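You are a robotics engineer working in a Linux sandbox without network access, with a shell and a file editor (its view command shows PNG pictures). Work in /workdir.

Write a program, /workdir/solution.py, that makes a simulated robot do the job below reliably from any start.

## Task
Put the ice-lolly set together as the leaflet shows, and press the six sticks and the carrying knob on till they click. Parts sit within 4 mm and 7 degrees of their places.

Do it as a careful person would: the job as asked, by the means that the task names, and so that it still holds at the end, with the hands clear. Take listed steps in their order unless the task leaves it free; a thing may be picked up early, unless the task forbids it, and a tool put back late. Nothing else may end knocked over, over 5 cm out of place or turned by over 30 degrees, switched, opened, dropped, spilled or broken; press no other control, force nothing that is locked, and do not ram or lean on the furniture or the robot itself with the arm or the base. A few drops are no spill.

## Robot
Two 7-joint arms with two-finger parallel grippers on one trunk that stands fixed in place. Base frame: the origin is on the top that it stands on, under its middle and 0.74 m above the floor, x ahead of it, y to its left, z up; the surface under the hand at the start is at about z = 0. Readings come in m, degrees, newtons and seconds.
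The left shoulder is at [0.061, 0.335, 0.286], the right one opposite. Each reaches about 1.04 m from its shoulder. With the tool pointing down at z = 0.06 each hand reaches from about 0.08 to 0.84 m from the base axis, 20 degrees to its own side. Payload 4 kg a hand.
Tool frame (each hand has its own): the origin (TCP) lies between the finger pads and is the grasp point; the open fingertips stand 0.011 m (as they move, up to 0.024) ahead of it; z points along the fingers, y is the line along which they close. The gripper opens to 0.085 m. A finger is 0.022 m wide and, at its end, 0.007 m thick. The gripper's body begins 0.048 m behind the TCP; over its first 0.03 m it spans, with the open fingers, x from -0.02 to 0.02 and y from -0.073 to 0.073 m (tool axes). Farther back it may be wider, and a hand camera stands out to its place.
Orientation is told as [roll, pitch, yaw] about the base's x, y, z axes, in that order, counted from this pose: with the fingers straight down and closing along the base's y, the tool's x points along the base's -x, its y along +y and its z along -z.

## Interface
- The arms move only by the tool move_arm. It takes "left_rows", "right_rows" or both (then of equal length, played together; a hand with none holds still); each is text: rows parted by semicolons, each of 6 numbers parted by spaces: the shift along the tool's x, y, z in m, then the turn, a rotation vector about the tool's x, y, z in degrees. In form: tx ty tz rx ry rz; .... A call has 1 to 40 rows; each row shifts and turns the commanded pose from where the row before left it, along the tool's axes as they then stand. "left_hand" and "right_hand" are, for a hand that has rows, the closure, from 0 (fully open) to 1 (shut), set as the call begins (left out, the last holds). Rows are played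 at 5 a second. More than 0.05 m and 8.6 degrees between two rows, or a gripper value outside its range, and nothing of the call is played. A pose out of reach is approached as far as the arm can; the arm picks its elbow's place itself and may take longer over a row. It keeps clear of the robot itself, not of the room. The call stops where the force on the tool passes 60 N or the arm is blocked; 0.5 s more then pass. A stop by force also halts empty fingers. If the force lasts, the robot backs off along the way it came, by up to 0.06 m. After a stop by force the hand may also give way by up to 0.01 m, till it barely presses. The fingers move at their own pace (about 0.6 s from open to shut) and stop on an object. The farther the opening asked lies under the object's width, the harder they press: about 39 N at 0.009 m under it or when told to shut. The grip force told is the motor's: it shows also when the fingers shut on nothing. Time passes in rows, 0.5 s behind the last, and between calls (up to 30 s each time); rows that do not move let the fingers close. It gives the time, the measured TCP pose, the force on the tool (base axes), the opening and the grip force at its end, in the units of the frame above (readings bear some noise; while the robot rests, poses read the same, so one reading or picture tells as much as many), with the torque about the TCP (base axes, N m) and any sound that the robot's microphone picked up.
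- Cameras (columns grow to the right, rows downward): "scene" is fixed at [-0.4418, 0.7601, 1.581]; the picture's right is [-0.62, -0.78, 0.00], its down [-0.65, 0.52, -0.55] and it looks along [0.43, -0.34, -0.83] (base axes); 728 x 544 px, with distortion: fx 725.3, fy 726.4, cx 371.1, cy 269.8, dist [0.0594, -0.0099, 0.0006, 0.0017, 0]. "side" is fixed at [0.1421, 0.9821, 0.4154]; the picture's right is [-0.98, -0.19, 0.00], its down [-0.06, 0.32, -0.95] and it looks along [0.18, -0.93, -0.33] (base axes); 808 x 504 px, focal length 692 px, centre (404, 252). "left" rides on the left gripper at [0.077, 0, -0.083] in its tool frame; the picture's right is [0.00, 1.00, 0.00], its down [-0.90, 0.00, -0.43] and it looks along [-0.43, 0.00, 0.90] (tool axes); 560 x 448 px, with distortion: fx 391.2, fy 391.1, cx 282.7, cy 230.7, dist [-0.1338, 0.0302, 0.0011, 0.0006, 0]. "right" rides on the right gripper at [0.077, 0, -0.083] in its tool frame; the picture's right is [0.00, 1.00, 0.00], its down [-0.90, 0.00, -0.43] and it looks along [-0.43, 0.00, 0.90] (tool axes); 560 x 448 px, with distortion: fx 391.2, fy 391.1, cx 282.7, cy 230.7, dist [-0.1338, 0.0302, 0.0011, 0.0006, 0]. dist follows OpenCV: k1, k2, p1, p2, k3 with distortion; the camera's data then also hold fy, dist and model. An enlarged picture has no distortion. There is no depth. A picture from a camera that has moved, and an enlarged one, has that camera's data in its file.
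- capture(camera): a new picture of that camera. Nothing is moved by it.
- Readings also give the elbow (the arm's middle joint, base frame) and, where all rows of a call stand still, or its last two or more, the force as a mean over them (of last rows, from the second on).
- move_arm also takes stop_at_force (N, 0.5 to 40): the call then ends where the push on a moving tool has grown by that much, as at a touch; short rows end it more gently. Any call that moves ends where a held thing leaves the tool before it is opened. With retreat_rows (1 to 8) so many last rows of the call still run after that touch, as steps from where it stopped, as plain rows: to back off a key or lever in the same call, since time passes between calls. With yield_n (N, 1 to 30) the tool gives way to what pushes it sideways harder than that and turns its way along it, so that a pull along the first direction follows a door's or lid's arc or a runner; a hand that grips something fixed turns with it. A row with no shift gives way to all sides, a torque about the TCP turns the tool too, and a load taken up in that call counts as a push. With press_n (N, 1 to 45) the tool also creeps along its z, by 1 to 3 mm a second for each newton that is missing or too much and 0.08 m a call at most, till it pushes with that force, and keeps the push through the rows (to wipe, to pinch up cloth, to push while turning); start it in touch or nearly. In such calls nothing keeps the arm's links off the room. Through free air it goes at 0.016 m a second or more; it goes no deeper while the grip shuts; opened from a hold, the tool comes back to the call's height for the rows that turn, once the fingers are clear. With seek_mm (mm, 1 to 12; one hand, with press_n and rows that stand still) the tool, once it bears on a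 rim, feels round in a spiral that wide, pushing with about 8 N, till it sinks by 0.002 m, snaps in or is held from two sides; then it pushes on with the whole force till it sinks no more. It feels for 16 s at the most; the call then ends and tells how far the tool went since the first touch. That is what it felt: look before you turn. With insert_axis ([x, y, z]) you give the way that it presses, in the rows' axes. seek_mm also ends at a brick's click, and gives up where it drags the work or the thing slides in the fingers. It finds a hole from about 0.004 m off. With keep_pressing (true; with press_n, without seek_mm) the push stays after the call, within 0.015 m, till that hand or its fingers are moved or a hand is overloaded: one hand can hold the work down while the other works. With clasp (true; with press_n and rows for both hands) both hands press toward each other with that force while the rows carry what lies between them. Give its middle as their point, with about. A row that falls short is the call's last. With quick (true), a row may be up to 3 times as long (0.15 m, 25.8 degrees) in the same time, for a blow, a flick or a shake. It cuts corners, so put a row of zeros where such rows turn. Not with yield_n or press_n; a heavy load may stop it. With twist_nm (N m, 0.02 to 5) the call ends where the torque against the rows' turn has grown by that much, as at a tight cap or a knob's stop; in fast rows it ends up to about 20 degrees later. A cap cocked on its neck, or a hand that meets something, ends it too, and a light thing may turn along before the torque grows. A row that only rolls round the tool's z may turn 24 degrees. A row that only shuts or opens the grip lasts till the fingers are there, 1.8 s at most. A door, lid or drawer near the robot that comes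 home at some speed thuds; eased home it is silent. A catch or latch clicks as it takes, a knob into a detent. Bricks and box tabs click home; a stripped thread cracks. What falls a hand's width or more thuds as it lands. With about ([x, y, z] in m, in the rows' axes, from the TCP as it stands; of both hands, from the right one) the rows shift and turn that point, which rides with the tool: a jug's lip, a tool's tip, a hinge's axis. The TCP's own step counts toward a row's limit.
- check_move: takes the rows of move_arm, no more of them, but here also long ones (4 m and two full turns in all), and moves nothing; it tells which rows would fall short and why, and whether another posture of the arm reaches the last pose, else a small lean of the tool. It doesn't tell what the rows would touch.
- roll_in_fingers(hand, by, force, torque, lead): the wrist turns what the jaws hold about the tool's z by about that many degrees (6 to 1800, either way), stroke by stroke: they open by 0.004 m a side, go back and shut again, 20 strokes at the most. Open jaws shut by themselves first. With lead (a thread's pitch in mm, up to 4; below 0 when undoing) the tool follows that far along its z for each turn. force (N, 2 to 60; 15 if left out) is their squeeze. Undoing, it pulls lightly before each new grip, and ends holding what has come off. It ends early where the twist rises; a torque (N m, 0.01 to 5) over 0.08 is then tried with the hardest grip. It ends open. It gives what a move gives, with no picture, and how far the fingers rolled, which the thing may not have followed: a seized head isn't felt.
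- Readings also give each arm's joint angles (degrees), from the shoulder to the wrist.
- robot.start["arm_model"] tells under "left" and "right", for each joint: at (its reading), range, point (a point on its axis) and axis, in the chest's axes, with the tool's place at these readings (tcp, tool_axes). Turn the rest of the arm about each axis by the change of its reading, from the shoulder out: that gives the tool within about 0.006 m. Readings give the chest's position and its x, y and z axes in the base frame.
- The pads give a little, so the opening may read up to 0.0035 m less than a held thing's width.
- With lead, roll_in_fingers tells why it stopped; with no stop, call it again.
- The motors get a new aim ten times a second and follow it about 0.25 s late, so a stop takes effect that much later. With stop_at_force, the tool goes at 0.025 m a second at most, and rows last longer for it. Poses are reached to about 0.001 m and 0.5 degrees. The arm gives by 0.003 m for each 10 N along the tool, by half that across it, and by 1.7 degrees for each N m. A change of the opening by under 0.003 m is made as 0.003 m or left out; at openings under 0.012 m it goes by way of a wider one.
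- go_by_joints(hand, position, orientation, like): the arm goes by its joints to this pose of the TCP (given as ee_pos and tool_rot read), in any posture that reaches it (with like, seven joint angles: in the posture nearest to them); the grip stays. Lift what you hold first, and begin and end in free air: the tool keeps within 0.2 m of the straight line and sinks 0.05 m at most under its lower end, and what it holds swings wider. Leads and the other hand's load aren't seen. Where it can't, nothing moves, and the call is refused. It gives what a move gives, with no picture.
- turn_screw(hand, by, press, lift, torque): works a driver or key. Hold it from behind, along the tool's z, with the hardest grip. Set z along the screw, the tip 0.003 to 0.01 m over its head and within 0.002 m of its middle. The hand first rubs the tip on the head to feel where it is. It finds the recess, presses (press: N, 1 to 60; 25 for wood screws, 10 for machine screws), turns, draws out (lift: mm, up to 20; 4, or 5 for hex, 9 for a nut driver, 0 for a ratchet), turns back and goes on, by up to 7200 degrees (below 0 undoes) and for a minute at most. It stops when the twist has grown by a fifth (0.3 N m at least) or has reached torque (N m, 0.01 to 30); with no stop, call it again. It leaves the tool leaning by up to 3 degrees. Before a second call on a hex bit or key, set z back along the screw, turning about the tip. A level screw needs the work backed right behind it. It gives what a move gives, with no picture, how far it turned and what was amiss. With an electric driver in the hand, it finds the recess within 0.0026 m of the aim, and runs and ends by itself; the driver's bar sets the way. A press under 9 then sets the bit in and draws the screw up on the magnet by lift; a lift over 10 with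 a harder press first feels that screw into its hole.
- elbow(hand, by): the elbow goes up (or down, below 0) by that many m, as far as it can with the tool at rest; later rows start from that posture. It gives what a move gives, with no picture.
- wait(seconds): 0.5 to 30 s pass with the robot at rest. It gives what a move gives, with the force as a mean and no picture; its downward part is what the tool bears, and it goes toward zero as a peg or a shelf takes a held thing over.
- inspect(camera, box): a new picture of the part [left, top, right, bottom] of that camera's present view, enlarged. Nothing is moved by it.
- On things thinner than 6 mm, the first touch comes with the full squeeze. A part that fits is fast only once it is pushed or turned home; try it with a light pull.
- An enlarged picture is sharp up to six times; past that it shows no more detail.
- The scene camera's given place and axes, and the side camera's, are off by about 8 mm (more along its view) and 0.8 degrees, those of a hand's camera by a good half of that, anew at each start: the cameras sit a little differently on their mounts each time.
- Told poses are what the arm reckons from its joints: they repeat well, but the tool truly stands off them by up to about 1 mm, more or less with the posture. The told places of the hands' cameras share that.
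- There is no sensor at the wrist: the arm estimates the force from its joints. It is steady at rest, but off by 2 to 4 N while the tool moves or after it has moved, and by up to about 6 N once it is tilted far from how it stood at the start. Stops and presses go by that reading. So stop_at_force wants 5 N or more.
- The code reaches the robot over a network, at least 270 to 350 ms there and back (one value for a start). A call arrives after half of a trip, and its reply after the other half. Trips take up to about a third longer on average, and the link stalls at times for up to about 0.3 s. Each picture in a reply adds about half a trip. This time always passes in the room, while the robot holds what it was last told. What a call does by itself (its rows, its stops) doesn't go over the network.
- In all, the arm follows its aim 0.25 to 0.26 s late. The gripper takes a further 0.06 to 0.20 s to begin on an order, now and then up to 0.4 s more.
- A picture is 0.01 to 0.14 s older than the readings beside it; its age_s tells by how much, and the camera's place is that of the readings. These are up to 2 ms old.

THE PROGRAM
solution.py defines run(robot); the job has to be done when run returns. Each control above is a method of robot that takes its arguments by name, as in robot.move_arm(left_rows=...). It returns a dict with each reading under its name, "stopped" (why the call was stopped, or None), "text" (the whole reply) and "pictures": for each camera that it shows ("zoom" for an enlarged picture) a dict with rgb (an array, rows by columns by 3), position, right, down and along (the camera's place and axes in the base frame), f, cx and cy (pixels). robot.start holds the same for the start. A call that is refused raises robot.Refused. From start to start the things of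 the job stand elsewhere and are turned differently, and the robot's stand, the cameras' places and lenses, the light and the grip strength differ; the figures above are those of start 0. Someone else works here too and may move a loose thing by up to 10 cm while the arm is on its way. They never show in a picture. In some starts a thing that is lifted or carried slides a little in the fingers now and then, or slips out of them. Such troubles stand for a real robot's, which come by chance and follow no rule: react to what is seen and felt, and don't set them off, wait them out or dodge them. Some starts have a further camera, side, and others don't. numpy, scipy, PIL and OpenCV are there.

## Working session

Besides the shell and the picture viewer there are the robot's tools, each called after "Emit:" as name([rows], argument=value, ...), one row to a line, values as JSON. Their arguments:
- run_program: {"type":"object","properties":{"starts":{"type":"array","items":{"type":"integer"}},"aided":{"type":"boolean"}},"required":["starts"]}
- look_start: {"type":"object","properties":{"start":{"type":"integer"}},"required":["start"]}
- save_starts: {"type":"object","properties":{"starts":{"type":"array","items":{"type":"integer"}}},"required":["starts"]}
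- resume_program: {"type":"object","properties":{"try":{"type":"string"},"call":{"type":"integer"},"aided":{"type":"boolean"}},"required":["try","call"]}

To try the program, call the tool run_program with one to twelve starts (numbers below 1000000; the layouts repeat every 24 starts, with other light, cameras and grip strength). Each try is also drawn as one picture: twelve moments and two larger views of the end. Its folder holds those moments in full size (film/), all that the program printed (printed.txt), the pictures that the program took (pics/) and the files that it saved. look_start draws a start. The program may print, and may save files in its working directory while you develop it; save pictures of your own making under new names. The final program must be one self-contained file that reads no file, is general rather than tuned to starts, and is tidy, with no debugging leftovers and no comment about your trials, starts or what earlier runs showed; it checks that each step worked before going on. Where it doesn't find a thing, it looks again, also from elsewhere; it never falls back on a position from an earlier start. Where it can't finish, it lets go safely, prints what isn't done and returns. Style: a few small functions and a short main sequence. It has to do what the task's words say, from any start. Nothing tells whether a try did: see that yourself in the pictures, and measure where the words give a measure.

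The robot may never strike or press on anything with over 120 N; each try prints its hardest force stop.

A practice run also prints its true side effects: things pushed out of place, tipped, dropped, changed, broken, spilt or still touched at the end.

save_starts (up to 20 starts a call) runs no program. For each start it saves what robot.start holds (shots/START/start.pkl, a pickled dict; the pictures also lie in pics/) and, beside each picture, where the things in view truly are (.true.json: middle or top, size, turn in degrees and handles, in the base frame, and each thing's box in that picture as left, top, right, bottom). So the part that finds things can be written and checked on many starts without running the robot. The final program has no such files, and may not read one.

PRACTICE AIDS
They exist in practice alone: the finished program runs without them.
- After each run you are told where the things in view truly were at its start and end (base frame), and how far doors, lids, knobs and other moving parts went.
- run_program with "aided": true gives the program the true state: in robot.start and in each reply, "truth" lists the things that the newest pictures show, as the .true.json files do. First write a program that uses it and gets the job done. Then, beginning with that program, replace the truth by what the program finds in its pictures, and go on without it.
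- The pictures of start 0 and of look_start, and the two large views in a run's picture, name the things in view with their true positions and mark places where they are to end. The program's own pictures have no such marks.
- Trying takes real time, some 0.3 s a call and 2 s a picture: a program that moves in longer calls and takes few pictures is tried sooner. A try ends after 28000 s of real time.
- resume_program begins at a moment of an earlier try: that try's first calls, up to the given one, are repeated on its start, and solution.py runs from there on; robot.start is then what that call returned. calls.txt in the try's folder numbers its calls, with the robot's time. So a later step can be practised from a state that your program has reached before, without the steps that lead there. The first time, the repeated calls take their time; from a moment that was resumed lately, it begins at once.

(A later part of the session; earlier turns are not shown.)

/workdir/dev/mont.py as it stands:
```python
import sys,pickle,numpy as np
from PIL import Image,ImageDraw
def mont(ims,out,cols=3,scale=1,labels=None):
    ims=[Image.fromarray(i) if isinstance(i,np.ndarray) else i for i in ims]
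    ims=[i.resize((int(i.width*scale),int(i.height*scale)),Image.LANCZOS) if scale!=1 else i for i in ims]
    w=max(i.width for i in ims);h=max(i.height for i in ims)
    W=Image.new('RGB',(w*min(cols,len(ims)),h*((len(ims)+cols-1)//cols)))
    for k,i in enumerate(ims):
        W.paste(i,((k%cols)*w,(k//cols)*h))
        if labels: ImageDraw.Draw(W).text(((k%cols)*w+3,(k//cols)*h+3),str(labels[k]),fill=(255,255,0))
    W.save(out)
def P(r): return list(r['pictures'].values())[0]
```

```bash
cd /workdir; cat src/e_job.py
```

```text
# ---------------------------------------------------------------- choosing how to hold a part

# Height on the part's axis, how far the fingertips pass it, width, yaws of the closing line, pitches from the axis.
END_ON, SIDE_ON = (0, 10, -10, 20, -20, 30, -30), [s * p for p in (76, 89, 102, 115, 128) for s in (1, -1)]
THIN_WAY, WIDE_WAY, ALL_ROUND = (0, 180), (90, 270), range(0, 360, 30)
MOULD_GRIPS = [(81, 5, 26.9, THIN_WAY, END_ON), (81, 5, 49, WIDE_WAY, END_ON)] + [
    (height, 9, width + height * taper, yaws, SIDE_ON)
    for height in (36, 50, 20) for width, taper, yaws in ((33.8, 0.13, WIDE_WAY), (17.8, 0.1, THIN_WAY))]
STICK_GRIPS = [(20, 12, 9.4, THIN_WAY, END_ON), (2, 9, 48.5, WIDE_WAY, SIDE_ON)] + [
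    (height, 7, 9, WIDE_WAY, SIDE_ON) for height in (-22, -33, -44)]
GRIPS = {RACK: [(16, 7.5, 20, [s + t for s in WIDE_WAY for t in (0, 15, -15, 30, -30)], END_ON)],
         YELLOW_MOULD: MOULD_GRIPS, PINK_MOULD: MOULD_GRIPS, GREEN_STICK: STICK_GRIPS, WHITE_STICK: STICK_GRIPS,
         KNOB: [(52, 8, 28, ALL_ROUND, END_ON), (8, 7, 17.8, ALL_ROUND, SIDE_ON)]}
STANDOFF = 85
DETOUR = 40  # the cost of having to put a part down in the open and take it anew


class Grasp:
    """A pose of the tool in a part's frame; some grasps are good only for moving the part."""

    def __init__(self, pose, width, depth, cost, moving_only=False):
        self.pose, self.width, self.depth, self.cost, self.moving_only = pose, width, depth, cost, moving_only


def grasps(kind, end_on):
    for rank, (height, depth, width, yaws, pitches) in enumerate(GRIPS[kind]):
        for yaw, pitch in product(yaws, pitches) if (pitches is END_ON) == end_on else ():
            reach = depth - (11 * abs(np.sin(np.radians(pitch))) if end_on else 0) - fingertip(width)
            pose = frame(z=height, yaw=yaw) @ TOOL_DOWN @ frame(pitch=pitch) @ frame(z=reach)
            yield Grasp(pose, width, depth, 3 * rank + (12 if height < 0 else 0))
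    if kind in STICKS and not end_on:  # by one end of the lid, which gets a stick out from beside a wall
        for face, end, lean, turn in product(THIN_WAY, (1, -1), (0, 15, 30), THIN_WAY):
            pose = frame(yaw=face) @ frame(22 * end, 0, -0.6, roll=90, yaw=-lean * end)
            yield Grasp(pose @ frame(z=-fingertip(8.8), yaw=turn), 8.8, 6, 5, moving_only=True)


def backed(pose, distance):
    return pose @ frame(z=-distance)


def upright(part):
    return part.pose[2, 2] > 0.75


def strain(arm, *poses):
    """How awkward the poses are for the arm; infinite if it cannot take them."""
    if not arm.reaches(*poses):
        return np.inf
    joints = np.array([arm.joints_for(pose) for pose in poses])
    near_limit = np.clip(15 - np.minimum(joints - JOINT_LOW, JOINT_HIGH - joints)[:, 3:], 0, None)
    return near_limit.max() / 3 + (abs(joints[:, [0, 1, 4, 6]]).max(0) / [40, 35, 45, 60]) ** 2 @ np.ones(4)


def crowding(arm, poses, opening, obstacles, least):
    """How tight it is for the arm at those poses; infinite if it has less than the least room."""
    space = 14
    for pose in poses:
        space = clearance(arm.bodies(pose, opening), obstacles, space)
        if space < least:
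            return np.inf
    return (14 - space) ** 2 / 5 + 8 * max(0, 4 - space)


def cheapest(options, extra):
    """The option of least cost, where each comes with a cost so far and the rest is dear to work out."""
    best = np.inf, None
    for cost, *option in sorted(options, key=lambda each: each[0]):
        if cost >= best[0]:
            break
        best = min(best, (cost + extra(*option), option), key=lambda each: each[0])
    return best


def surroundings(cell, arm, without=None):
    """What the arm has to keep clear of while the other one is at home."""
    other = cell.partner(arm)
    return cell.room + cell.things(without) + other.bodies(other.home)


def plan_setting(cell, arm, seat, tool, width):
    """The cost and the pose for setting a part in its seat, given the tool's pose in the part's frame."""
    goals = [cell.stand.pose @ seat.pose @ frame(yaw=yaw) for yaw in (ALL_ROUND if seat.kind is KNOB else THIN_WAY)]
    options = [(strain(arm, goal @ tool, goal @ frame(z=HOVER[seat.kind]) @ tool), goal) for goal in goals]
    obstacles = surroundings(cell, arm)
    cost, goal = cheapest(options, lambda goal: crowding(arm, [goal @ tool], width + 4, obstacles, 0) / 3)
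    return cost, goal and goal[0]


def gripping_pose(part, grasp):
    """The tool's pose for the grasp, drawn back so that the fingers stay off whatever the part lies on."""
    pose = part.pose @ grasp.pose
    short = lowest([part]).clip(0) + 2 - lowest([Body(finger_shape(round(grasp.width)), pose)])
    return backed(pose, max(0, short) / max(0.1, -pose[2, 2]))


def plan_picking(cell, parts, seat=None):
    """The cost of the best way to take one of the parts, for a seat or just to move it, and that way."""
    options = []
    for part, arm in product(parts, cell.arms):
        for grasp in grasps(part.kind, upright(part)):
            if (part.pose @ grasp.pose)[2, 2] < -0.7:
                pose = gripping_pose(part, grasp)
                drawn = norm(step_between(part.pose @ grasp.pose, pose)[:3])
                cost = grasp.cost + 120 * (1 + pose[2, 2]) + (2 * drawn if drawn < grasp.depth - 2 else np.inf)
                cost += strain(arm, pose, backed(pose, STANDOFF)) + 40 * sum(alike(pose, bad, 15, 10) for bad in cell.tried)
                cost += DETOUR if seat and grasp.moving_only else 0
                options += [(cost + tight, part, arm, grasp, grasp.width + gap, pose) for gap, tight in ((14, 0), (8, 10))]

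    def extra(part, arm, grasp, opening, pose):
        cost = crowding(arm, [backed(pose, way) for way in (0, 30, STANDOFF)], opening, surroundings(cell, arm, part), 1)
        if cost < np.inf and seat and upright(part):
            cost += min(DETOUR, plan_setting(cell, arm, seat, grasp.pose, grasp.width)[0])
        return cost

    return cheapest(options, extra)


def plan_lifting(cell, arm):
    """Poses that lift the held part, with a step aside first where it lies under something."""
    def way(aside):
        return [frame(*aside * min(1, height / 12), height) @ arm.pose for height in (6, 12, 30, 50, 75)]

    def space(aside):
        return min(clearance(arm.bodies(pose)[:2] + arm.load(pose), cell.things(), 4) for pose in way(aside)[1:])

    steps = [] if upright(arm.load()[0]) else [frame(yaw=yaw)[:2, 0] * far for far in (10, 25) for yaw in ALL_ROUND]
    return way(max([np.zeros(2)] + steps, key=lambda aside: space(aside) - norm(aside) / 10))


def plan_handover(cell, giver, seat):
    """The giver's pose and the taker's grasp for passing a part from hand to hand."""
    taker, options = cell.partner(giver), []
    takes = [grasp for grasp in grasps(seat.kind, True) if grasp.pose[2, 2] < -0.99
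             and clearance(giver.bodies()[:2], taker.bodies(giver.load()[0].pose @ grasp.pose, grasp.width + 14)[:2], 3) == 3]
    takes = [(grasp, plan_setting(cell, taker, seat, grasp.pose, grasp.width)[0]) for grasp in takes]
    for x, inward, lean, yaw in product((250, 320), (0, 20), (40, 55), ALL_ROUND):
        part = frame(x, -10, 225) @ frame(pitch=inward) @ frame(roll=lean * giver.outward) @ frame(yaw=yaw)
        offer = part @ inv(giver.held.pose)
        cost = (x - 250) / 20 + strain(giver, offer, backed(offer, 60))
        options += [(cost + later + grasp.cost + strain(taker, part @ grasp.pose, backed(part @ grasp.pose, STANDOFF)),
                     offer, part @ grasp.pose, grasp) for grasp, later in takes if cost < np.inf]

    def extra(offer, take, grasp):
        around = cell.room + cell.things()
        return (crowding(giver, [offer], giver.opening + 14, around, 10)
                + crowding(taker, [take, backed(take, STANDOFF)], grasp.width + 14, around + giver.bodies(offer), 3))

    cost, choice = cheapest(options, extra)
    if cost == np.inf:
        raise BadHold(f'the {seat.kind.name} cannot be passed to the other hand as it is held')
    return choice[0], choice[2]


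def plan_putting_down(cell, arm):
    """The tool's pose for laying the held part on an open piece of the table."""
    rests = [rest @ frame(yaw=yaw) @ inv(arm.held.pose) for rest in arm.held.kind.rests for yaw in range(0, 360, 15)
             if yaw % 180 == 0 or arm.held.kind is KNOB]
    tool = min(rests, key=lambda pose: pose[2, 2])
    tool = frame(*-arm.load(tool)[0].centre[:2], -lowest(arm.load(tool) + arm.bodies(tool)[:1])) @ tool
    obstacles = surroundings(cell, arm)
    spots = np.array(list(product(range(170, 580, 40), range(-430, 580, 40), [15])))
    space = np.min([body.distance(spots) for body in obstacles], 0) - arm.held.shape.radius
    poses = [(frame(*spot[:2], yaw=yaw) @ tool, max(0, 70 - free)) for spot, free in zip(spots, space)
             for yaw in range(0, 360, 45) if free > -arm.held.shape.radius / 3]
    options = [(cramped + strain(arm, pose, frame(z=60) @ pose) + norm(pose[:3, 3] - arm.pose[:3, 3]) / 40, pose)
               for pose, cramped in poses]
    cost, choice = cheapest(options, lambda pose: crowding(arm, [pose], arm.opening + 14, obstacles, 3)
                            if clearance(arm.load(pose), obstacles, 5) == 5 else np.inf)
    if cost == np.inf:
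        raise Setback(f'there is no room to put the {arm.held.kind.name} down')
    return choice[0]


# ---------------------------------------------------------------- the steps of the job

HOVER = {RACK: 30, YELLOW_MOULD: 85, PINK_MOULD: 85, GREEN_STICK: 66, WHITE_STICK: 66, KNOB: 28}
CLICKING = STICKS + (KNOB,)


def seats():
    """The parts in the leaflet's order, with their poses on the stand, whose y points away from the robot."""
    rows = (YELLOW_MOULD, 40, 20), (PINK_MOULD, -40, 20), (GREEN_STICK, 40, 106), (WHITE_STICK, -40, 106)
    places = [(kind, frame(x, y, z)) for kind, y, z in rows for x in (0, -66, 66)]
    return [Body(kind.shape, pose, kind) for kind, pose in [(RACK, frame(z=84))] + places + [(KNOB, frame(z=110))]]


def close_in(arm, part, pose, width, opening):
    """Bring the open fingers round the part and shut them."""
    arm.slide(backed(pose, 35), opening)
    if arm.feel(pose):
        raise Setback(f'the fingers met something on their way to the {part.kind.name}')
    arm.grip(part, width)


def candidates(cell, kind):
    """The loose parts of the kind, or only those that are in the way on the rack."""
    if cell.missing(kind):
        cell.survey()
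    parts = [part for part in cell.loose if part.kind is kind]
    if not parts:
        raise Setback(f'no {kind.name} was found')
    return [part for part in parts if cell.built and clearance([part], cell.assembly()[1:], 3) < 3] or parts


def pick_up(cell, parts, seat=None):
    """Take one of the parts; gives the arm that holds it."""
    for arm in cell.arms:
        if arm.held:
            put_down(cell, arm)
    cost, choice = plan_picking(cell, parts, seat)
    if cost == np.inf:
        raise Setback(f'no {parts[0].kind.name} can be taken hold of')
    part, arm, grasp, opening, pose = choice
    cell.partner(arm).go_home()
    cell.tried.append(pose)
    arm.travel(backed(pose, STANDOFF), opening + 25)
    seen = refit(part, [arm.capture()], cell.things(part), CLOSE_UP)
    cell.loose.remove(part)
    if not seen:
        raise Setback(f'the {part.kind.name} is not where it was')
    cell.loose.append(seen)
    close_in(arm, seen, gripping_pose(seen, grasp), grasp.width, opening)
    cell.loose.remove(seen)
    arm.follow(plan_lifting(cell, arm))
    return arm


def put_down(cell, arm):
    """Lay the held part on an open piece of the table."""
    pose = plan_putting_down(cell, arm)
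    cell.partner(arm).go_home()
    arm.travel(frame(z=35) @ pose)
    arm.feel(frame(z=-1) @ pose)
    cell.loose += arm.load(pose)
    arm.let_go(14)
    arm.slide(backed(arm.pose, STANDOFF))


def make_room(cell):
    """Move lying parts into the open that would be hard to get at once the set stands."""
    later = copy(cell)
    later.loose = []
    for part in [part for part in cell.loose if not upright(part)]:
        later.built = [seat for seat in seats() if part.kind in STICKS or seat.kind not in CLICKING]
        if plan_picking(later, [part], seats()[0])[0] > plan_picking(cell, [part])[0] + DETOUR:
            put_down(cell, pick_up(cell, [part]))


def check_hold(cell, arm, views):
    """Measure how the part sits in the fingers."""
    seen = refit(arm.load()[0], views, cell.things(), IN_HAND, arm.pose @ frame(z=12))
    if not seen:
        raise Setback(f'the {arm.held.kind.name} cannot be made out in the {arm.side} hand')
    arm.held = seen.at(inv(arm.pose) @ seen.pose)


def hand_over(cell, giver, seat):
    """Pass a part that is held from the side to the other hand, which takes it by its top; gives that arm."""
    taker = cell.partner(giver)
    offer, grasp = plan_handover(cell, giver, seat)
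    giver.travel(offer)
    taker.travel(backed(giver.load()[0].pose @ grasp.pose, STANDOFF), grasp.width + 40)
    views = [taker.capture(), giver.capture()]
    check_hold(cell, giver, views)
    part = fit(giver.load()[0], views[:1], [], OFFERED, (2, 1.2, 0.8))
    close_in(taker, part, part.pose @ grasp.pose, grasp.width, grasp.width + 14)
    giver.let_go(18)
    giver.slide(backed(giver.pose, 70))
    giver.go_home()
    return taker


def target(cell, seat, view):
    """Where the part has to go; a stick goes by its own mould, which has some play in the rack."""
    cell.locate_assembly([view])
    goal = cell.stand.pose @ seat.pose
    for mould in cell.assembly() if seat.kind in STICKS else ():
        if norm(apply(mould.pose, (0, 0, 86)) - goal[:3, 3]) < 5:
            others = [body for body in cell.things() if not np.allclose(body.pose, mould.pose)] + view.arm.load()
            goal = fit(mould, [view], others, IN_SLOT, (2, 1.5, 1, 0.8)).pose @ frame(z=86)
    return goal


def line_up(cell, arm, seat):
    """Bring the held part right over its seat; gives the pose that it has to go down to."""
    cost, goal = plan_setting(cell, arm, seat, inv(arm.held.pose), arm.opening)
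    if cost == np.inf:
        raise BadHold(f'the {seat.kind.name} cannot be set in as it is held')
    turn, hover = inv(cell.stand.pose @ seat.pose) @ goal, frame(z=HOVER[seat.kind])
    cell.partner(arm).go_home()
    arm.travel(goal @ hover @ inv(arm.held.pose))
    for _ in range(3):
        view = arm.capture()
        check_hold(cell, arm, [view])
        goal = target(cell, seat, view) @ turn
        settled = alike(goal @ hover, arm.load()[0].pose, 2.5, 2.5)
        arm.slide(goal @ hover @ inv(arm.held.pose), stride=10)
        if settled:
            break
    return goal


def set_in(cell, arm, seat):
    """Lower the held part into its seat, press it till it clicks if it has to, and let go."""
    goal = line_up(cell, arm, seat)
    above, clicks = arm.pose, cell.clicks

    def height():
        return step_between(goal, arm.load()[0].pose)[2]

    arm.feel(goal @ frame(z=0.5) @ inv(arm.held.pose))
    if height() > (8 if seat.kind in CLICKING else 3):
        arm.slide(above)
        raise Setback(f'the {seat.kind.name} caught on its way into its seat')
    for force in (32, 44) if seat.kind in CLICKING else ():
        if cell.clicks == clicks:
            arm.press(force)
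    if seat.kind in CLICKING and cell.clicks == clicks:
        arm.slide(above)
        raise Setback(f'the {seat.kind.name} did not click')
    arm.let_go(7)
    arm.slide(frame(z=35) @ arm.pose)
    arm.slide(backed(frame(z=20) @ arm.pose, 30), arm.opening + 35)


def confirm(cell, arm, seat):
    """Count the part as built if it is seen in its seat, and as loose if it is seen near it."""
    expected, views = seat.at(cell.stand.pose @ seat.pose), []
    for yaw in (None, 150, 210):
        views.append(cell.look(arm, expected.centre, 260, yaw, 15) if yaw else arm.capture())
        seen = refit(expected, views, cell.things(), CLOSE_UP)
        if seen and alike(seen.pose, expected.pose, 3.5, 5):
            cell.built.append(seat)
            return
    cell.loose += [seen] if seen else []
    raise Setback(f'the {seat.kind.name} does not sit in its place')


def fill(cell, seat):
    """Bring one part into its seat."""
    holders = [arm for arm in cell.arms if arm.held and arm.held.kind is seat.kind]
    arm = holders[0] if holders else pick_up(cell, candidates(cell, seat.kind), seat)
    if arm.held.pose[2, 2] > -0.7:
        arm = hand_over(cell, arm, seat)
    set_in(cell, arm, seat)
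    confirm(cell, arm, seat)
    cell.tried.clear()


def recover(cell, keep):
    """After a setback: note what the hands still hold and draw them back; put the part down unless it is to be kept."""
    cell.call('wait', seconds=0.5)
    for arm in cell.arms:
        if arm.held and (arm.opening < 4 or cell.partner(arm).held and arm.held.pose[2, 2] > -0.7):
            arm.let_go(18)
    for arm in sorted(cell.arms, key=lambda arm: arm.held is not None):
        if not alike(arm.pose, arm.home, 5, 5):
            arm.play(straight(arm.pose, backed(arm.pose, 40)))
        if not arm.held:
            arm.go_home()
        elif not keep:
            put_down(cell, arm)


def persist(cell, step, *arguments, tries=10):
    """Do a step, trying again after setbacks; tells whether it was done."""
    setback = None
    for attempt in range(tries):
        try:
            if setback:
                recover(cell, keep=attempt % 3 and not isinstance(setback, BadHold))
            step(cell, *arguments)
            return True
        except Setback as latest:
            print(setback := latest)
    return False


def get_ready(cell):
    for arm in cell.arms[::-1]:
        arm.reset_posture()
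    cell.explore()


def run(robot):
    cell, todo = Cell(robot), seats()
    if persist(cell, get_ready, tries=3):
        persist(cell, make_room, tries=3)
        while todo and persist(cell, fill, todo[0]):
            todo.pop(0)
    persist(cell, recover, False, tries=3)
    print('Not done: ' + ', '.join(seat.kind.name for seat in todo) if todo else 'The set is put together.')
```

```bash
cd /workdir; ls dev runs | head -80; cat dev/debug.py dev/build.py dev/v6.py dev/off.py dev/sub.py
```

```text
dev:
base.py
build.py
cam0l.pkl
cam0r.pkl
debug.py
g1.py
geo.py
kin.py
m1.py
m2.py
m3.py
m4.py
mont.py
off.py
p1.py
p2.py
p3.py
rect.py
sub.py
t_survey.py
top.py
v1.py
v2.py
v3.py
v4.py
v5.py
v6.py
v7.py

runs:
002_start1
004_start0
005_start0
006_start0
007_start0
007_start2
007_start8
008_start0
008_start1
008_start10
008_start11
008_start2
008_start3
008_start4
008_start5
008_start6
008_start7
008_start8
008_start9
009_start0
009_start2
010_start0
010_start1
010_start10
010_start11
010_start2
010_start3
010_start4
010_start5
010_start6
010_start7
010_start8
010_start9
# ---- development only
import pickle as _pk, time as _tm, traceback as _tb, re as _re
_log = open('log.txt', 'w'); _n = [0]; _t0 = _tm.time(); _cell = []; _print = print
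def _show(p): return ' '.join('%.1f' % v for v in np.r_[p[:3, 3], Rotation.from_matrix(p[:3, :3]).as_euler('xyz', degrees=True)])
def _v(a): return ' '.join('%.1f' % v for v in a)
def dbg(*a): _print('%3d %5.0f' % (_n[0], _cell[0].reply['time'] if _cell else 0), *a, file=_log, flush=True)
def print(*a): dbg('PRINT', *a); _print('%.0f' % _cell[0].reply['time'], *a)
_init = Cell.__init__
def _i(s, r): _init(s, r); _cell.append(s)
Cell.__init__ = _i
_call = Cell.call
def _c(s, name, **k):
    _n[0] += 1; r = _call(s, name, **k)
    side = k.get('hand') or ('left' if 'left_rows' in k else 'right'); a = s.arms[side == 'left']
    extra = ' '.join('%s=%.2g' % (x[-5:], y) for x, y in k.items() if 'rows' not in x and x not in ('like', 'position', 'orientation', 'hand', 'insert_axis'))
    txt = [l for l in r['text'].splitlines() if not _re.match(r'(left|right|time|chest)', l)]
    dbg(' .', name.replace('move_arm', ''), side[0].upper(), k.get(side + '_rows', '').count(';') + 1, extra, _v(a.pose[:3, 3]), 'w%.1f' % a.opening, 'F', _v(a.read('ft_force')), 'q', str(a.read('joint angles').round().astype(int).tolist()).replace(' ', ''), 'ey%.0f' % (a.read('elbow')[1] * 1000), ' | '.join(txt))
    return r
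_play = Arm.play
def _pl(s, poses, *a, **k):
    r = _play(s, poses, *a, **k); e = step_between(poses[-1], s.pose)
    if norm(e[:3]) > 2.2 or norm(e[3:]) > 1: dbg('   off', _v(e))
    return r
Arm.play = _pl
Cell.call = _c
_cap = Arm.capture
def _cp(s):
    _n[0] += 1; v = _cap(s); v.n = _n[0]; c = s.cell
    pack = lambda bs: [(b.kind.name, b.pose) for b in bs if b and b.kind]
    _pk.dump(dict(side=s.side, pic=v.picture, reply={k: x for k, x in c.reply.items() if k != 'pictures'}, cam=[a.camera_error for a in c.arms], things=pack(c.things()), held=pack(s.load()), other=pack(c.partner(s).load())), open('v%03d.pkl' % v.n, 'wb'))
    return v
Arm.capture = _cp
def _draw(v, b, others, name):
    im = v.picture['rgb'].copy(); p, _ = v.outline(b); p = p[v.shows(p, others)]
    for u in v.project(p): cv2.circle(im, (int(u[0] * 16), int(u[1] * 16)), 8, (255, 0, 0), -1, cv2.LINE_AA, 4)
    cv2.imwrite('o%03d_%s.jpg' % (v.n, name.replace(' ', '_')), im[..., ::-1])
_refit = refit
def refit(body, views, others, slack, pivot=None):
    r = _refit(body, views, others, slack, pivot); b = r or body
    dbg('refit', body.kind.name, 'v%d' % views[0].n, 'sup %.2f' % support(b, views, others), 'NONE' if r is None else 'd ' + _v(step_between(body.pose, r.pose)), 'at', _show(b.pose))
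    for v in views if len(views) <= 3 else (): _draw(v, b, others, body.kind.name)
    return r
_find = find
def find(kind, views, others, *a):
    t = _tm.time(); r = _find(kind, views, others, *a)
    dbg('find', kind.name, '%.0fs' % (_tm.time() - t), ['%.2f %s' % (support(b, views, others), _show(b.pose)) for b in r]); return r
def _wrap(name, fmt):
    f = globals()[name]
    def g(*a, **k):
        t = _tm.time(); r = f(*a, **k); dbg(name, '%.1fs' % (_tm.time() - t), fmt(r, *a)); return r
    globals()[name] = g
_wrap('plan_picking', lambda r, *a: r[1] and ('%.0f' % r[0], r[1][0].kind.name, _show(r[1][0].pose), r[1][1].side, r[1][2].width, r[1][3], _show(r[1][4] @ TOOL_DOWN)))
_wrap('plan_handover', lambda r, *a: (_show(r[0] @ TOOL_DOWN), r[1].width))
_wrap('check_hold', lambda r, c, arm, v: _show(arm.held.pose @ TOOL_DOWN))
_wrap('target', lambda r, c, seat, v: _v(step_between(c.stand.pose @ seat.pose, r)))
_wrap('plan_putting_down', lambda r, *a: _show(r @ TOOL_DOWN))
_wrap('room', lambda r, *a: a)
_run = run
def run(robot):
    try: _run(robot)
    except Exception: dbg(_tb.format_exc()); raise
    finally: _print('real %.0f' % (_tm.time() - _t0))
import sys,glob,os
os.chdir('/workdir')
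parts=[open(f).read() for f in sorted(glob.glob('src/[a-e]_*.py'))]
src=''.join(parts).rstrip()+'\n'
for extra in sys.argv[1:]: src+='\n\n'+open(extra).read()
open('solution.py','w').write(src); print(len(src.splitlines()),'lines')
from v5 import *
import resource
class R_: pass
# the real explore() on stored pictures
for s in map(int,sys.argv[1:]):
    t0=time.process_time(); c0,vs,good,bad=cached(s); R_.start=c0.reply; c=Cell(R_)
    for v in vs: v.arm=c.arms[v.arm.side=='left']
    for a in c.arms: a.go_home=lambda:None
    cal={a:[v for v in vs if v.arm is a and v.tag=='cal'] for a in c.arms}
    c.survey_with=lambda a:[v for v in vs if v.arm is a and v.tag=='survey']; c.look=lambda a,*x:cal[a].pop(0)
    t1=time.process_time(); c.explore(); sv=[v for v in vs if v.tag=='survey']; out=[]
    for b in c.things():
        if not b.kind: continue
        g=min([x for x in good if x.kind is b.kind],key=lambda x:norm(x.centre-b.centre)); e=norm(g.centre-b.centre); sp=support(b,sv,c.things(b))
        if e>2.5 or sp<.4 or (g.pose[:3,2]@b.pose[:3,2])<.99: out.append('%s e%.0f s%.2f'%(b.kind.name,e,sp))
    print(s,'views %.0fs explore %.0fs'%(t1-t0,time.process_time()-t1),'MB',resource.getrusage(0).ru_maxrss//1024,len(c.loose),out,flush=True)
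"""offline harness"""
import sys,glob,pickle,json,time,os
sys.path.insert(0,'/workdir/dev'); os.chdir('/workdir')
from mont import mont
exec(compile(''.join(open(f).read() for f in sorted(glob.glob('src/[a-e]_*.py'))),'ALL','exec'))
np.set_printoptions(suppress=True,linewidth=200,precision=2)
class FakeCell:
    def __init__(s): s.arms=[Arm(s,'left'),Arm(s,'right')]
    def partner(s,a): return s.arms[a is s.arms[0]]
def load(folder):
    c=FakeCell(); vs=[]
    for e in pickle.load(open(folder+'/log.pkl','rb')):
        c.reply=e['reply']; v=View(e['pic'],c.arms[e['side']=='right']); v.tag=e['tag']; vs.append(v)
    return c,vs
NAMES={'lolly stand':STAND,'lolly rack':RACK,'yellow lolly mould':YELLOW_MOULD,'pink lolly mould':PINK_MOULD,'green lolly stick':GREEN_STICK,'white lolly stick':WHITE_STICK,'carrying knob':KNOB,'leaflet':LEAFLET,'mould block':MOULD_BLOCK,'stick block':STICK_BLOCK}
def truebody(t):
    k=NAMES[t['name']]; p=frame(*np.array(t['centre'])*1000,roll=t['tilt'],yaw=t['yaw']+(90 if k is LEAFLET else 0))@frame(*-k.shape.centre)
    return Body(k.shape,p,k)
def truth(s):
    things={}
    for f in glob.glob(f'shots/{s%24}/pics/*.true.json'):
        for t in json.load(open(f))['things']: things[(t['name'],tuple(t['centre']))]=t
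    return [truebody(t) for t in things.values() if t['name'] in NAMES]
def draw(v,bodies,others=None,scale=1):
    im=cv2.resize(v.picture['rgb'],None,fx=scale,fy=scale,interpolation=cv2.INTER_CUBIC)
    for b in bodies:
        p,_=v.outline(b); p=p[v.shows(p,[o for o in (bodies if others is None else others) if o is not b])]
        for u in (v.project(p)+.5)*scale-.5: cv2.circle(im,(int(u[0]*16),int(u[1]*16)),8,(255,0,0),-1,cv2.LINE_AA,4)
    return im
def show(p): return np.r_[p[:3,3],Rotation.from_matrix(p[:3,:3]).as_euler('xyz',degrees=True)].round(1)

COL={'blue':(40,130,200),'green':(30,150,40),'pink':(230,80,140),'yellow':(220,190,0),'wood':(190,140,80),'white':(170,170,170)}
def plan_view(bodies,marks=(),sc=0.5):
    im=np.full((int(780*sc),int(1280*sc),3),255,np.uint8)
    P=lambda p:(np.c_[(700-p[:,1])*sc,(760-p[:,0])*sc]*16).astype(np.int32)
    for b in bodies:
        for piece in b.shape.pieces:
            cv2.polylines(im,[cv2.convexHull(P(apply(b.pose,piece)))],True,COL[b.kind.colour] if b.kind else (0,0,0),1,cv2.LINE_AA,4)
    for m in marks: cv2.circle(im,tuple(P(m.centre[None])[0].tolist()),int(60*sc*16),(255,0,0),1,cv2.LINE_AA,4)
    return im
def sub(f,a,b,n=1):
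    import glob
    f=f if '/' in f else glob.glob('/workdir/src/%s*'%f)[0]
    s=open(f).read(); assert a in s,(f,a); open(f,'w').write(s.replace(a,b,n))
def between(f,a,b,new):
    import glob
    f=f if '/' in f else glob.glob('/workdir/src/%s*'%f)[0]
    s=open(f).read(); i=s.index(a); j=s.index(b,i+1) if b else len(s); open(f,'w').write(s[:i]+new+s[j:])
```

```bash
cd /workdir; cat dev/v5.py; cut -c1-200 runs/010_start8/log.txt | sed -n 28,100p
```

```text
from off import *
K={k.name:k for k in NAMES.values()}
def cached(s):
    c,vs=load(sorted(glob.glob(f'runs/008_start{s}'))[-1]); ce,out=pickle.load(open(f'v/c{s}.pkl','rb'))
    for a,e in zip(c.arms,ce): a.camera_error=e
    return c,vs,[Body(K[n].shape,p,K[n]) for n,p,t in out if t],[Body(K[n].shape,p,K[n]) for n,p,t in out if not t]
def crop(v,b,others,half=55):
    im=draw(v,[b],others,2); u=(v.project(b.centre[None])[0]*2).astype(int); im=np.pad(im,((300,300),(300,300),(0,0)))
    u=u.clip(0,[1120,896]); return cv2.resize(im[u[1]+300-2*half:u[1]+300+2*half,u[0]+300-2*half:u[0]+300+2*half],(200,200))
if __name__=='__main__':
    ims=[];lab=[]
    for s in range(12):
        c,vs,good,bad=cached(s); sv=[v for v in vs if v.tag=='survey']
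        for b in bad:
            sc=support(b,sv,good)
            if sc>.36:
                v=max(sv,key=lambda v:support(b,[v],good)); ims.append(crop(v,b,good)); lab.append('%d %s %.2f z%d'%(s,b.kind.name,sc,b.pose[2,3]))
    mont(ims[:40],'v/a.png',8,labels=lab); print(len(ims))
 38    86 find rack 44s ['0.59 239.5 375.6 18.0 0.0 -0.0 88.0']
 38    86 find yellow mould 102s ['0.60 546.2 419.7 1.2 -0.2 -1.6 68.7', '0.58 453.7 151.9 -0.0 -0.1 -0.6 112.1', '0.47 403.4 554.2 2.5 -0.2 -1.1 139.4']
 38    86 find pink mould 65s ['0.60 181.1 134.4 -2.9 0.6 -0.1 83.0', '0.56 387.0 267.2 7.8 0.4 0.0 92.7', '0.54 379.7 417.7 7.3 0.4 -0.7 92.8']
 38    86 find knob 158s ['0.64 309.7 -124.9 30.3 0.5 0.2 -0.0']
 38    86 find green stick 19s ['0.53 582.9 -214.5 13.6 101.9 0.1 146.6', '0.49 178.2 -266.6 14.3 102.5 -0.2 -57.9', '0.48 560.5 -329.9 13.3 102.6 -0.0 -72.5']
 38    86 find white stick 88s ['0.54 157.4 -5.8 9.5 103.3 0.5 -65.0', '0.53 151.7 -124.1 14.6 103.3 -1.4 20.0', '0.52 373.5 -200.2 61.9 0.2 -0.2 90.0']
 38    86 plan_picking 0.2s ('10', 'green stick', '582.9 -214.5 13.6 101.9 0.1 146.6', 'right', 48.5, 62.5, '584.0 -212.8 25.6 -0.1 -0.1 56.6')
 38    86 plan_picking 0.2s ('10', 'green stick', '582.9 -214.5 13.6 101.9 0.1 146.6', 'right', 48.5, 62.5, '584.0 -212.8 25.6 -0.1 -0.1 56.6')
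 38    86 plan_picking 0.2s ('14', 'green stick', '178.2 -266.6 14.3 102.5 -0.2 -57.9', 'left', 48.5, 62.5, '178.8 -266.2 26.0 0.2 -12.5 -147.9')
 38    86 plan_picking 0.2s ('14', 'green stick', '178.2 -266.6 14.3 102.5 -0.2 -57.9', 'left', 48.5, 62.5, '178.8 -266.2 26.0 0.2 -12.5 -147.9')
 38    86 plan_picking 0.1s ('5', 'green stick', '560.5 -329.9 13.3 102.6 -0.0 -72.5', 'right', 48.5, 62.5, '558.5 -330.5 25.2 0.0 0.6 -162.5')
 38    86 plan_picking 0.1s ('5', 'green stick', '560.5 -329.9 13.3 102.6 -0.0 -72.5', 'right', 48.5, 62.5, '558.5 -330.5 25.2 0.0 0.6 -162.5')
 38    86 plan_picking 0.2s ('20', 'white stick', '157.4 -5.8 9.5 103.3 0.5 -65.0', 'left', 48.5, 62.5, '155.4 -6.9 23.9 -0.5 1.3 -155.0')
 38    86 plan_picking 0.2s ('19', 'white stick', '157.4 -5.8 9.5 103.3 0.5 -65.0', 'right', 48.5, 62.5, '158.8 -5.3 25.5 -0.5 -11.7 -154.9')
 38    86 plan_picking 0.1s ('9', 'white stick', '151.7 -124.1 14.6 103.3 -1.4 20.0', 'left', 48.5, 62.5, '152.2 -126.3 26.5 -1.4 -1.3 110.0')
 38    86 plan_picking 0.1s ('9', 'white stick', '151.7 -124.1 14.6 103.3 -1.4 20.0', 'left', 48.5, 62.5, '152.2 -126.3 26.5 -1.4 -1.3 110.0')
 38    86 plan_picking 0.4s ('14', 'rack', '239.5 375.6 18.0 0.0 -0.0 88.0', 'left', 20, 34, '246.5 375.3 53.3 -0.0 -20.0 178.0')
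 39   118  .  L 5 _hand=0.31 275.2 374.6 133.3 w59.3 F -0.5 0.7 0.9 q [-19,20,-14,125,9,55,0] ey382 
 40   118 refit rack v40 sup 0.76 d -0.2 -0.0 -0.2 0.0 -0.0 0.1 at 239.5 375.3 17.8 0.0 -0.0 88.1
 41   120  .  L 2 _hand=0.6 257.3 374.1 86.0 w34.3 F -2.6 2.8 0.1 q [-17,26,-12,131,12,44,-2] ey390 
 42   122  .  L 1 force=9 246.1 374.7 53.1 w34.3 F -2.1 2.4 2.3 q [-16,31,-10,135,14,35,-5] ey395 
 43   124  .  L 1 _hand=0.99 246.4 374.9 53.2 w19.9 F -1.6 2.5 2.6 q [-16,31,-10,135,14,35,-5] ey395 
 44   126  .  L 5  246.1 374.5 128.2 w19.9 F -1.6 1.7 -1.5 q [-19,18,-14,130,9,52,1] ey378 
 45   129  .  L 12  340.5 69.6 149.8 w19.9 F -2.5 2.7 -1.0 q [19,34,-24,98,1,66,-40] ey260 
 46   129 refit rack v46 sup 0.66 d 0.6 -0.3 0.1 -0.0 0.0 0.0 at 334.1 70.5 114.5 -0.4 -0.1 89.9
 46   129 check_hold 0.3s 5.5 -0.8 35.4 19.6 0.0 89.9
 46   129 refit stand v46 sup 0.24 NONE at 334.9 70.9 0.0 -0.0 0.0 -90.0
 46   129 PRINT the stand is not where it was
 47   131  . wait R 1 conds=0.5 329.7 -409.4 270.1 w85.2 F 2.0 -0.3 -1.6 q [7,-2,24,115,1,66,16] ey-337 
 48   132  .  L 1  352.5 69.9 187.9 w19.9 F -2.8 1.6 -0.6 q [18,32,-24,92,0,73,-40] ey267 
 49   133  .  L 2  340.4 70.4 149.0 w19.9 F -2.0 3.0 -1.0 q [18,34,-25,98,2,66,-41] ey263 
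 50   133 refit rack v50 sup 0.67 d -0.6 0.0 -0.1 0.0 0.0 -0.0 at 333.9 70.7 113.7 -0.4 -0.1 89.9
 50   133 check_hold 0.3s 5.5 -0.2 35.5 19.6 0.0 89.9
 50   133 refit stand v50 sup 0.21 NONE at 334.9 70.9 0.0 -0.0 0.0 -90.0
 50   133 PRINT the stand is not where it was
 51   136  . wait R 1 conds=0.5 329.8 -409.2 270.1 w85.2 F 1.9 -0.3 -1.5 q [7,-2,24,115,1,66,16] ey-337 
 52   137  .  L 1  352.8 70.2 187.3 w19.9 F -2.4 1.9 -1.1 q [17,32,-25,93,1,72,-40] ey270 
 53   138  .  L 2  340.3 70.0 149.4 w19.9 F -2.6 0.7 -1.7 q [18,34,-24,98,1,66,-41] ey262 
 54   138 refit rack v54 sup 0.66 d 0.3 -0.1 -0.2 -0.0 0.0 0.0 at 334.0 70.6 113.9 -0.4 -0.1 89.9
 54   138 check_hold 0.3s 5.7 -0.5 35.6 19.6 0.0 89.9
 54   138 refit stand v54 sup 0.26 d 0.6 0.2 0.0 0.0 -0.0 0.0 at 335.0 70.3 0.0 -0.0 0.0 -90.0
 54   138 target 0.1s 0.0 0.0 0.0 0.0 -0.0 0.0
 55   140  .  L 1  340.6 69.3 148.8 w19.9 F -2.2 0.5 -1.6 q [18,34,-24,97,1,66,-41] ey261 
 56   142  .  L 1 force=9 340.5 69.7 120.4 w19.9 F -1.4 3.7 -0.9 q [19,37,-23,99,2,61,-41] ey254 
 57   143  .  L 1 _hand=0.68 340.6 69.6 120.4 w26.9 F -1.6 3.7 -0.5 q [19,37,-23,99,2,61,-41] ey254 
 58   145  .  L 2  339.3 69.1 156.0 w26.9 F -1.1 3.2 -0.4 q [18,34,-24,97,1,66,-41] ey262 
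 59   146  .  L 2 _hand=0.27 348.0 68.9 204.6 w61.9 F -2.3 2.6 0.8 q [18,31,-24,92,0,75,-40] ey271 
 60   146 refit rack v60 sup 0.68 d 0.4 -1.1 0.9 0.0 0.0 -0.0 at 334.0 69.9 84.9 0.0 0.0 -90.0
 60   146 plan_picking 0.8s ('10', 'yellow mould', '403.4 554.2 2.5 -0.2 -1.1 139.4', 'left', 49, 63, '404.6 552.8 99.8 -1.1 0.2 -130.6')
 61   151  .  L 12 _hand=0 405.5 551.0 184.7 w84.7 F -1.9 0.9 1.0 q [-32,22,0,104,1,54,-18] ey417 
 62   151 refit yellow mould v62 sup 0.53 d 0.2 -0.1 -2.5 0.5 0.9 -0.6 at 403.3 554.4 0.0 0.3 -0.2 138.8
 63   153  .  L 2 _hand=0.26 405.0 553.5 132.3 w62.9 F -1.2 -0.1 0.7 q [-33,26,0,108,0,46,-16] ey438 
 64   156  .  L 1 force=9 404.8 553.9 97.8 w62.9 F -0.3 -0.1 1.9 q [-34,30,-2,110,1,40,-17] ey454 
 65   158  .  L 1 _hand=0.99 404.8 554.0 97.8 w48.7 F -0.5 -0.1 1.8 q [-34,30,-2,110,1,40,-17] ey454 
 66   160  .  L 5  404.5 553.0 172.9 w48.7 F -0.4 0.6 0.5 q [-34,23,-1,105,1,52,-16] ey425 
 67   164  .  L 14  373.2 68.8 202.6 w48.7 F -0.1 0.5 -1.0 q [22,21,-24,103,10,57,-50] ey280 
 68   164 refit yellow mould v68 sup 0.65 d -0.8 0.9 -0.6 0.1 0.2 0.2 at 372.8 68.7 104.3 -0.3 0.4 90.0
 68   164 check_hold 0.2s -1.6 -0.6 98.3 -0.4 0.0 89.8
 68   164 refit rack v68 sup 0.58 d 0.1 -1.1 0.2 0.0 0.0 0.0 at 333.9 70.2 84.2 -0.0 0.0 -90.0
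 68   164 target 0.1s -0.0 -0.0 0.0 0.0 0.0 0.0
 69   166  .  L 1  373.3 68.7 202.5 w48.7 F 0.1 0.3 -1.3 q [22,22,-24,102,11,58,-50] ey278 
 70   170  .  L 2 force=9 373.9 69.0 119.0 w48.7 F 0.5 1.3 2.1 q [25,29,-21,109,15,44,-54] ey249 
 71   172  .  L 1 _hand=0.34 373.9 69.1 119.0 w55.9 F 0.3 1.3 1.4 q [25,29,-21,110,15,44,-54] ey249 
 72   173  .  L 2  372.3 69.0 154.1 w55.9 F -0.1 1.4 0.9 q [23,26,-24,107,14,49,-53] ey265 
 73   174  .  L 2 _hand=0 370.5 68.2 204.5 w85.2 F 0.8 0.2 1.1 q [22,21,-25,103,11,57,-51] ey280 
 74   174 refit yellow mould v74 sup 0.61 d 0.3 -1.2 -0.5 0.1 0.1 -0.2 at 372.7 69.9 19.7 0.1 0.1 -90.2
 74   174 plan_picking 0.5s ('8', 'yellow mould', '453.7 151.9 -0.0 -0.1 -0.6 112.1', 'left', 26.9, 40.9, '454.0 150.9 99.9 -0.1 -0.6 112.1')
 75   178  .  L 10 _hand=0.23 453.7 149.7 185.7 w66.0 F -0.4 0.5 -0.2 q [-2,30,-40,99,22,60,22] ey344 
 76   180  . elbow L 1 by=0.1 453.2 149.2 185.0 w66.0 F 0.1 0.8 0.5 q [16,25,-12,99,7,56,37] ey286 
 77   180 refit yellow mould v77 sup 0.51 d -0.4 -0.1 -1.1 0.2 0.9 4.1 at 454.0 151.5 -1.1 0.1 0.3 116.2
 78   182  .  L 2 _hand=0.52 453.5 151.3 134.1 w41.3 F -0.3 1.3 1.0 q [17,29,-10,104,6,47,34] ey275 
 79   185  .  L 1 force=9 453.3 151.9 99.1 w41.3 F -0.2 0.6 0.7 q [18,32,-9,107,7,41,33] ey267 
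 80   186  .  L 1 _hand=0.99 453.3 151.9 99.4 w26.9 F -0.2 0.5 1.1 q [18,32,-9,107,7,41,33] ey267 
```

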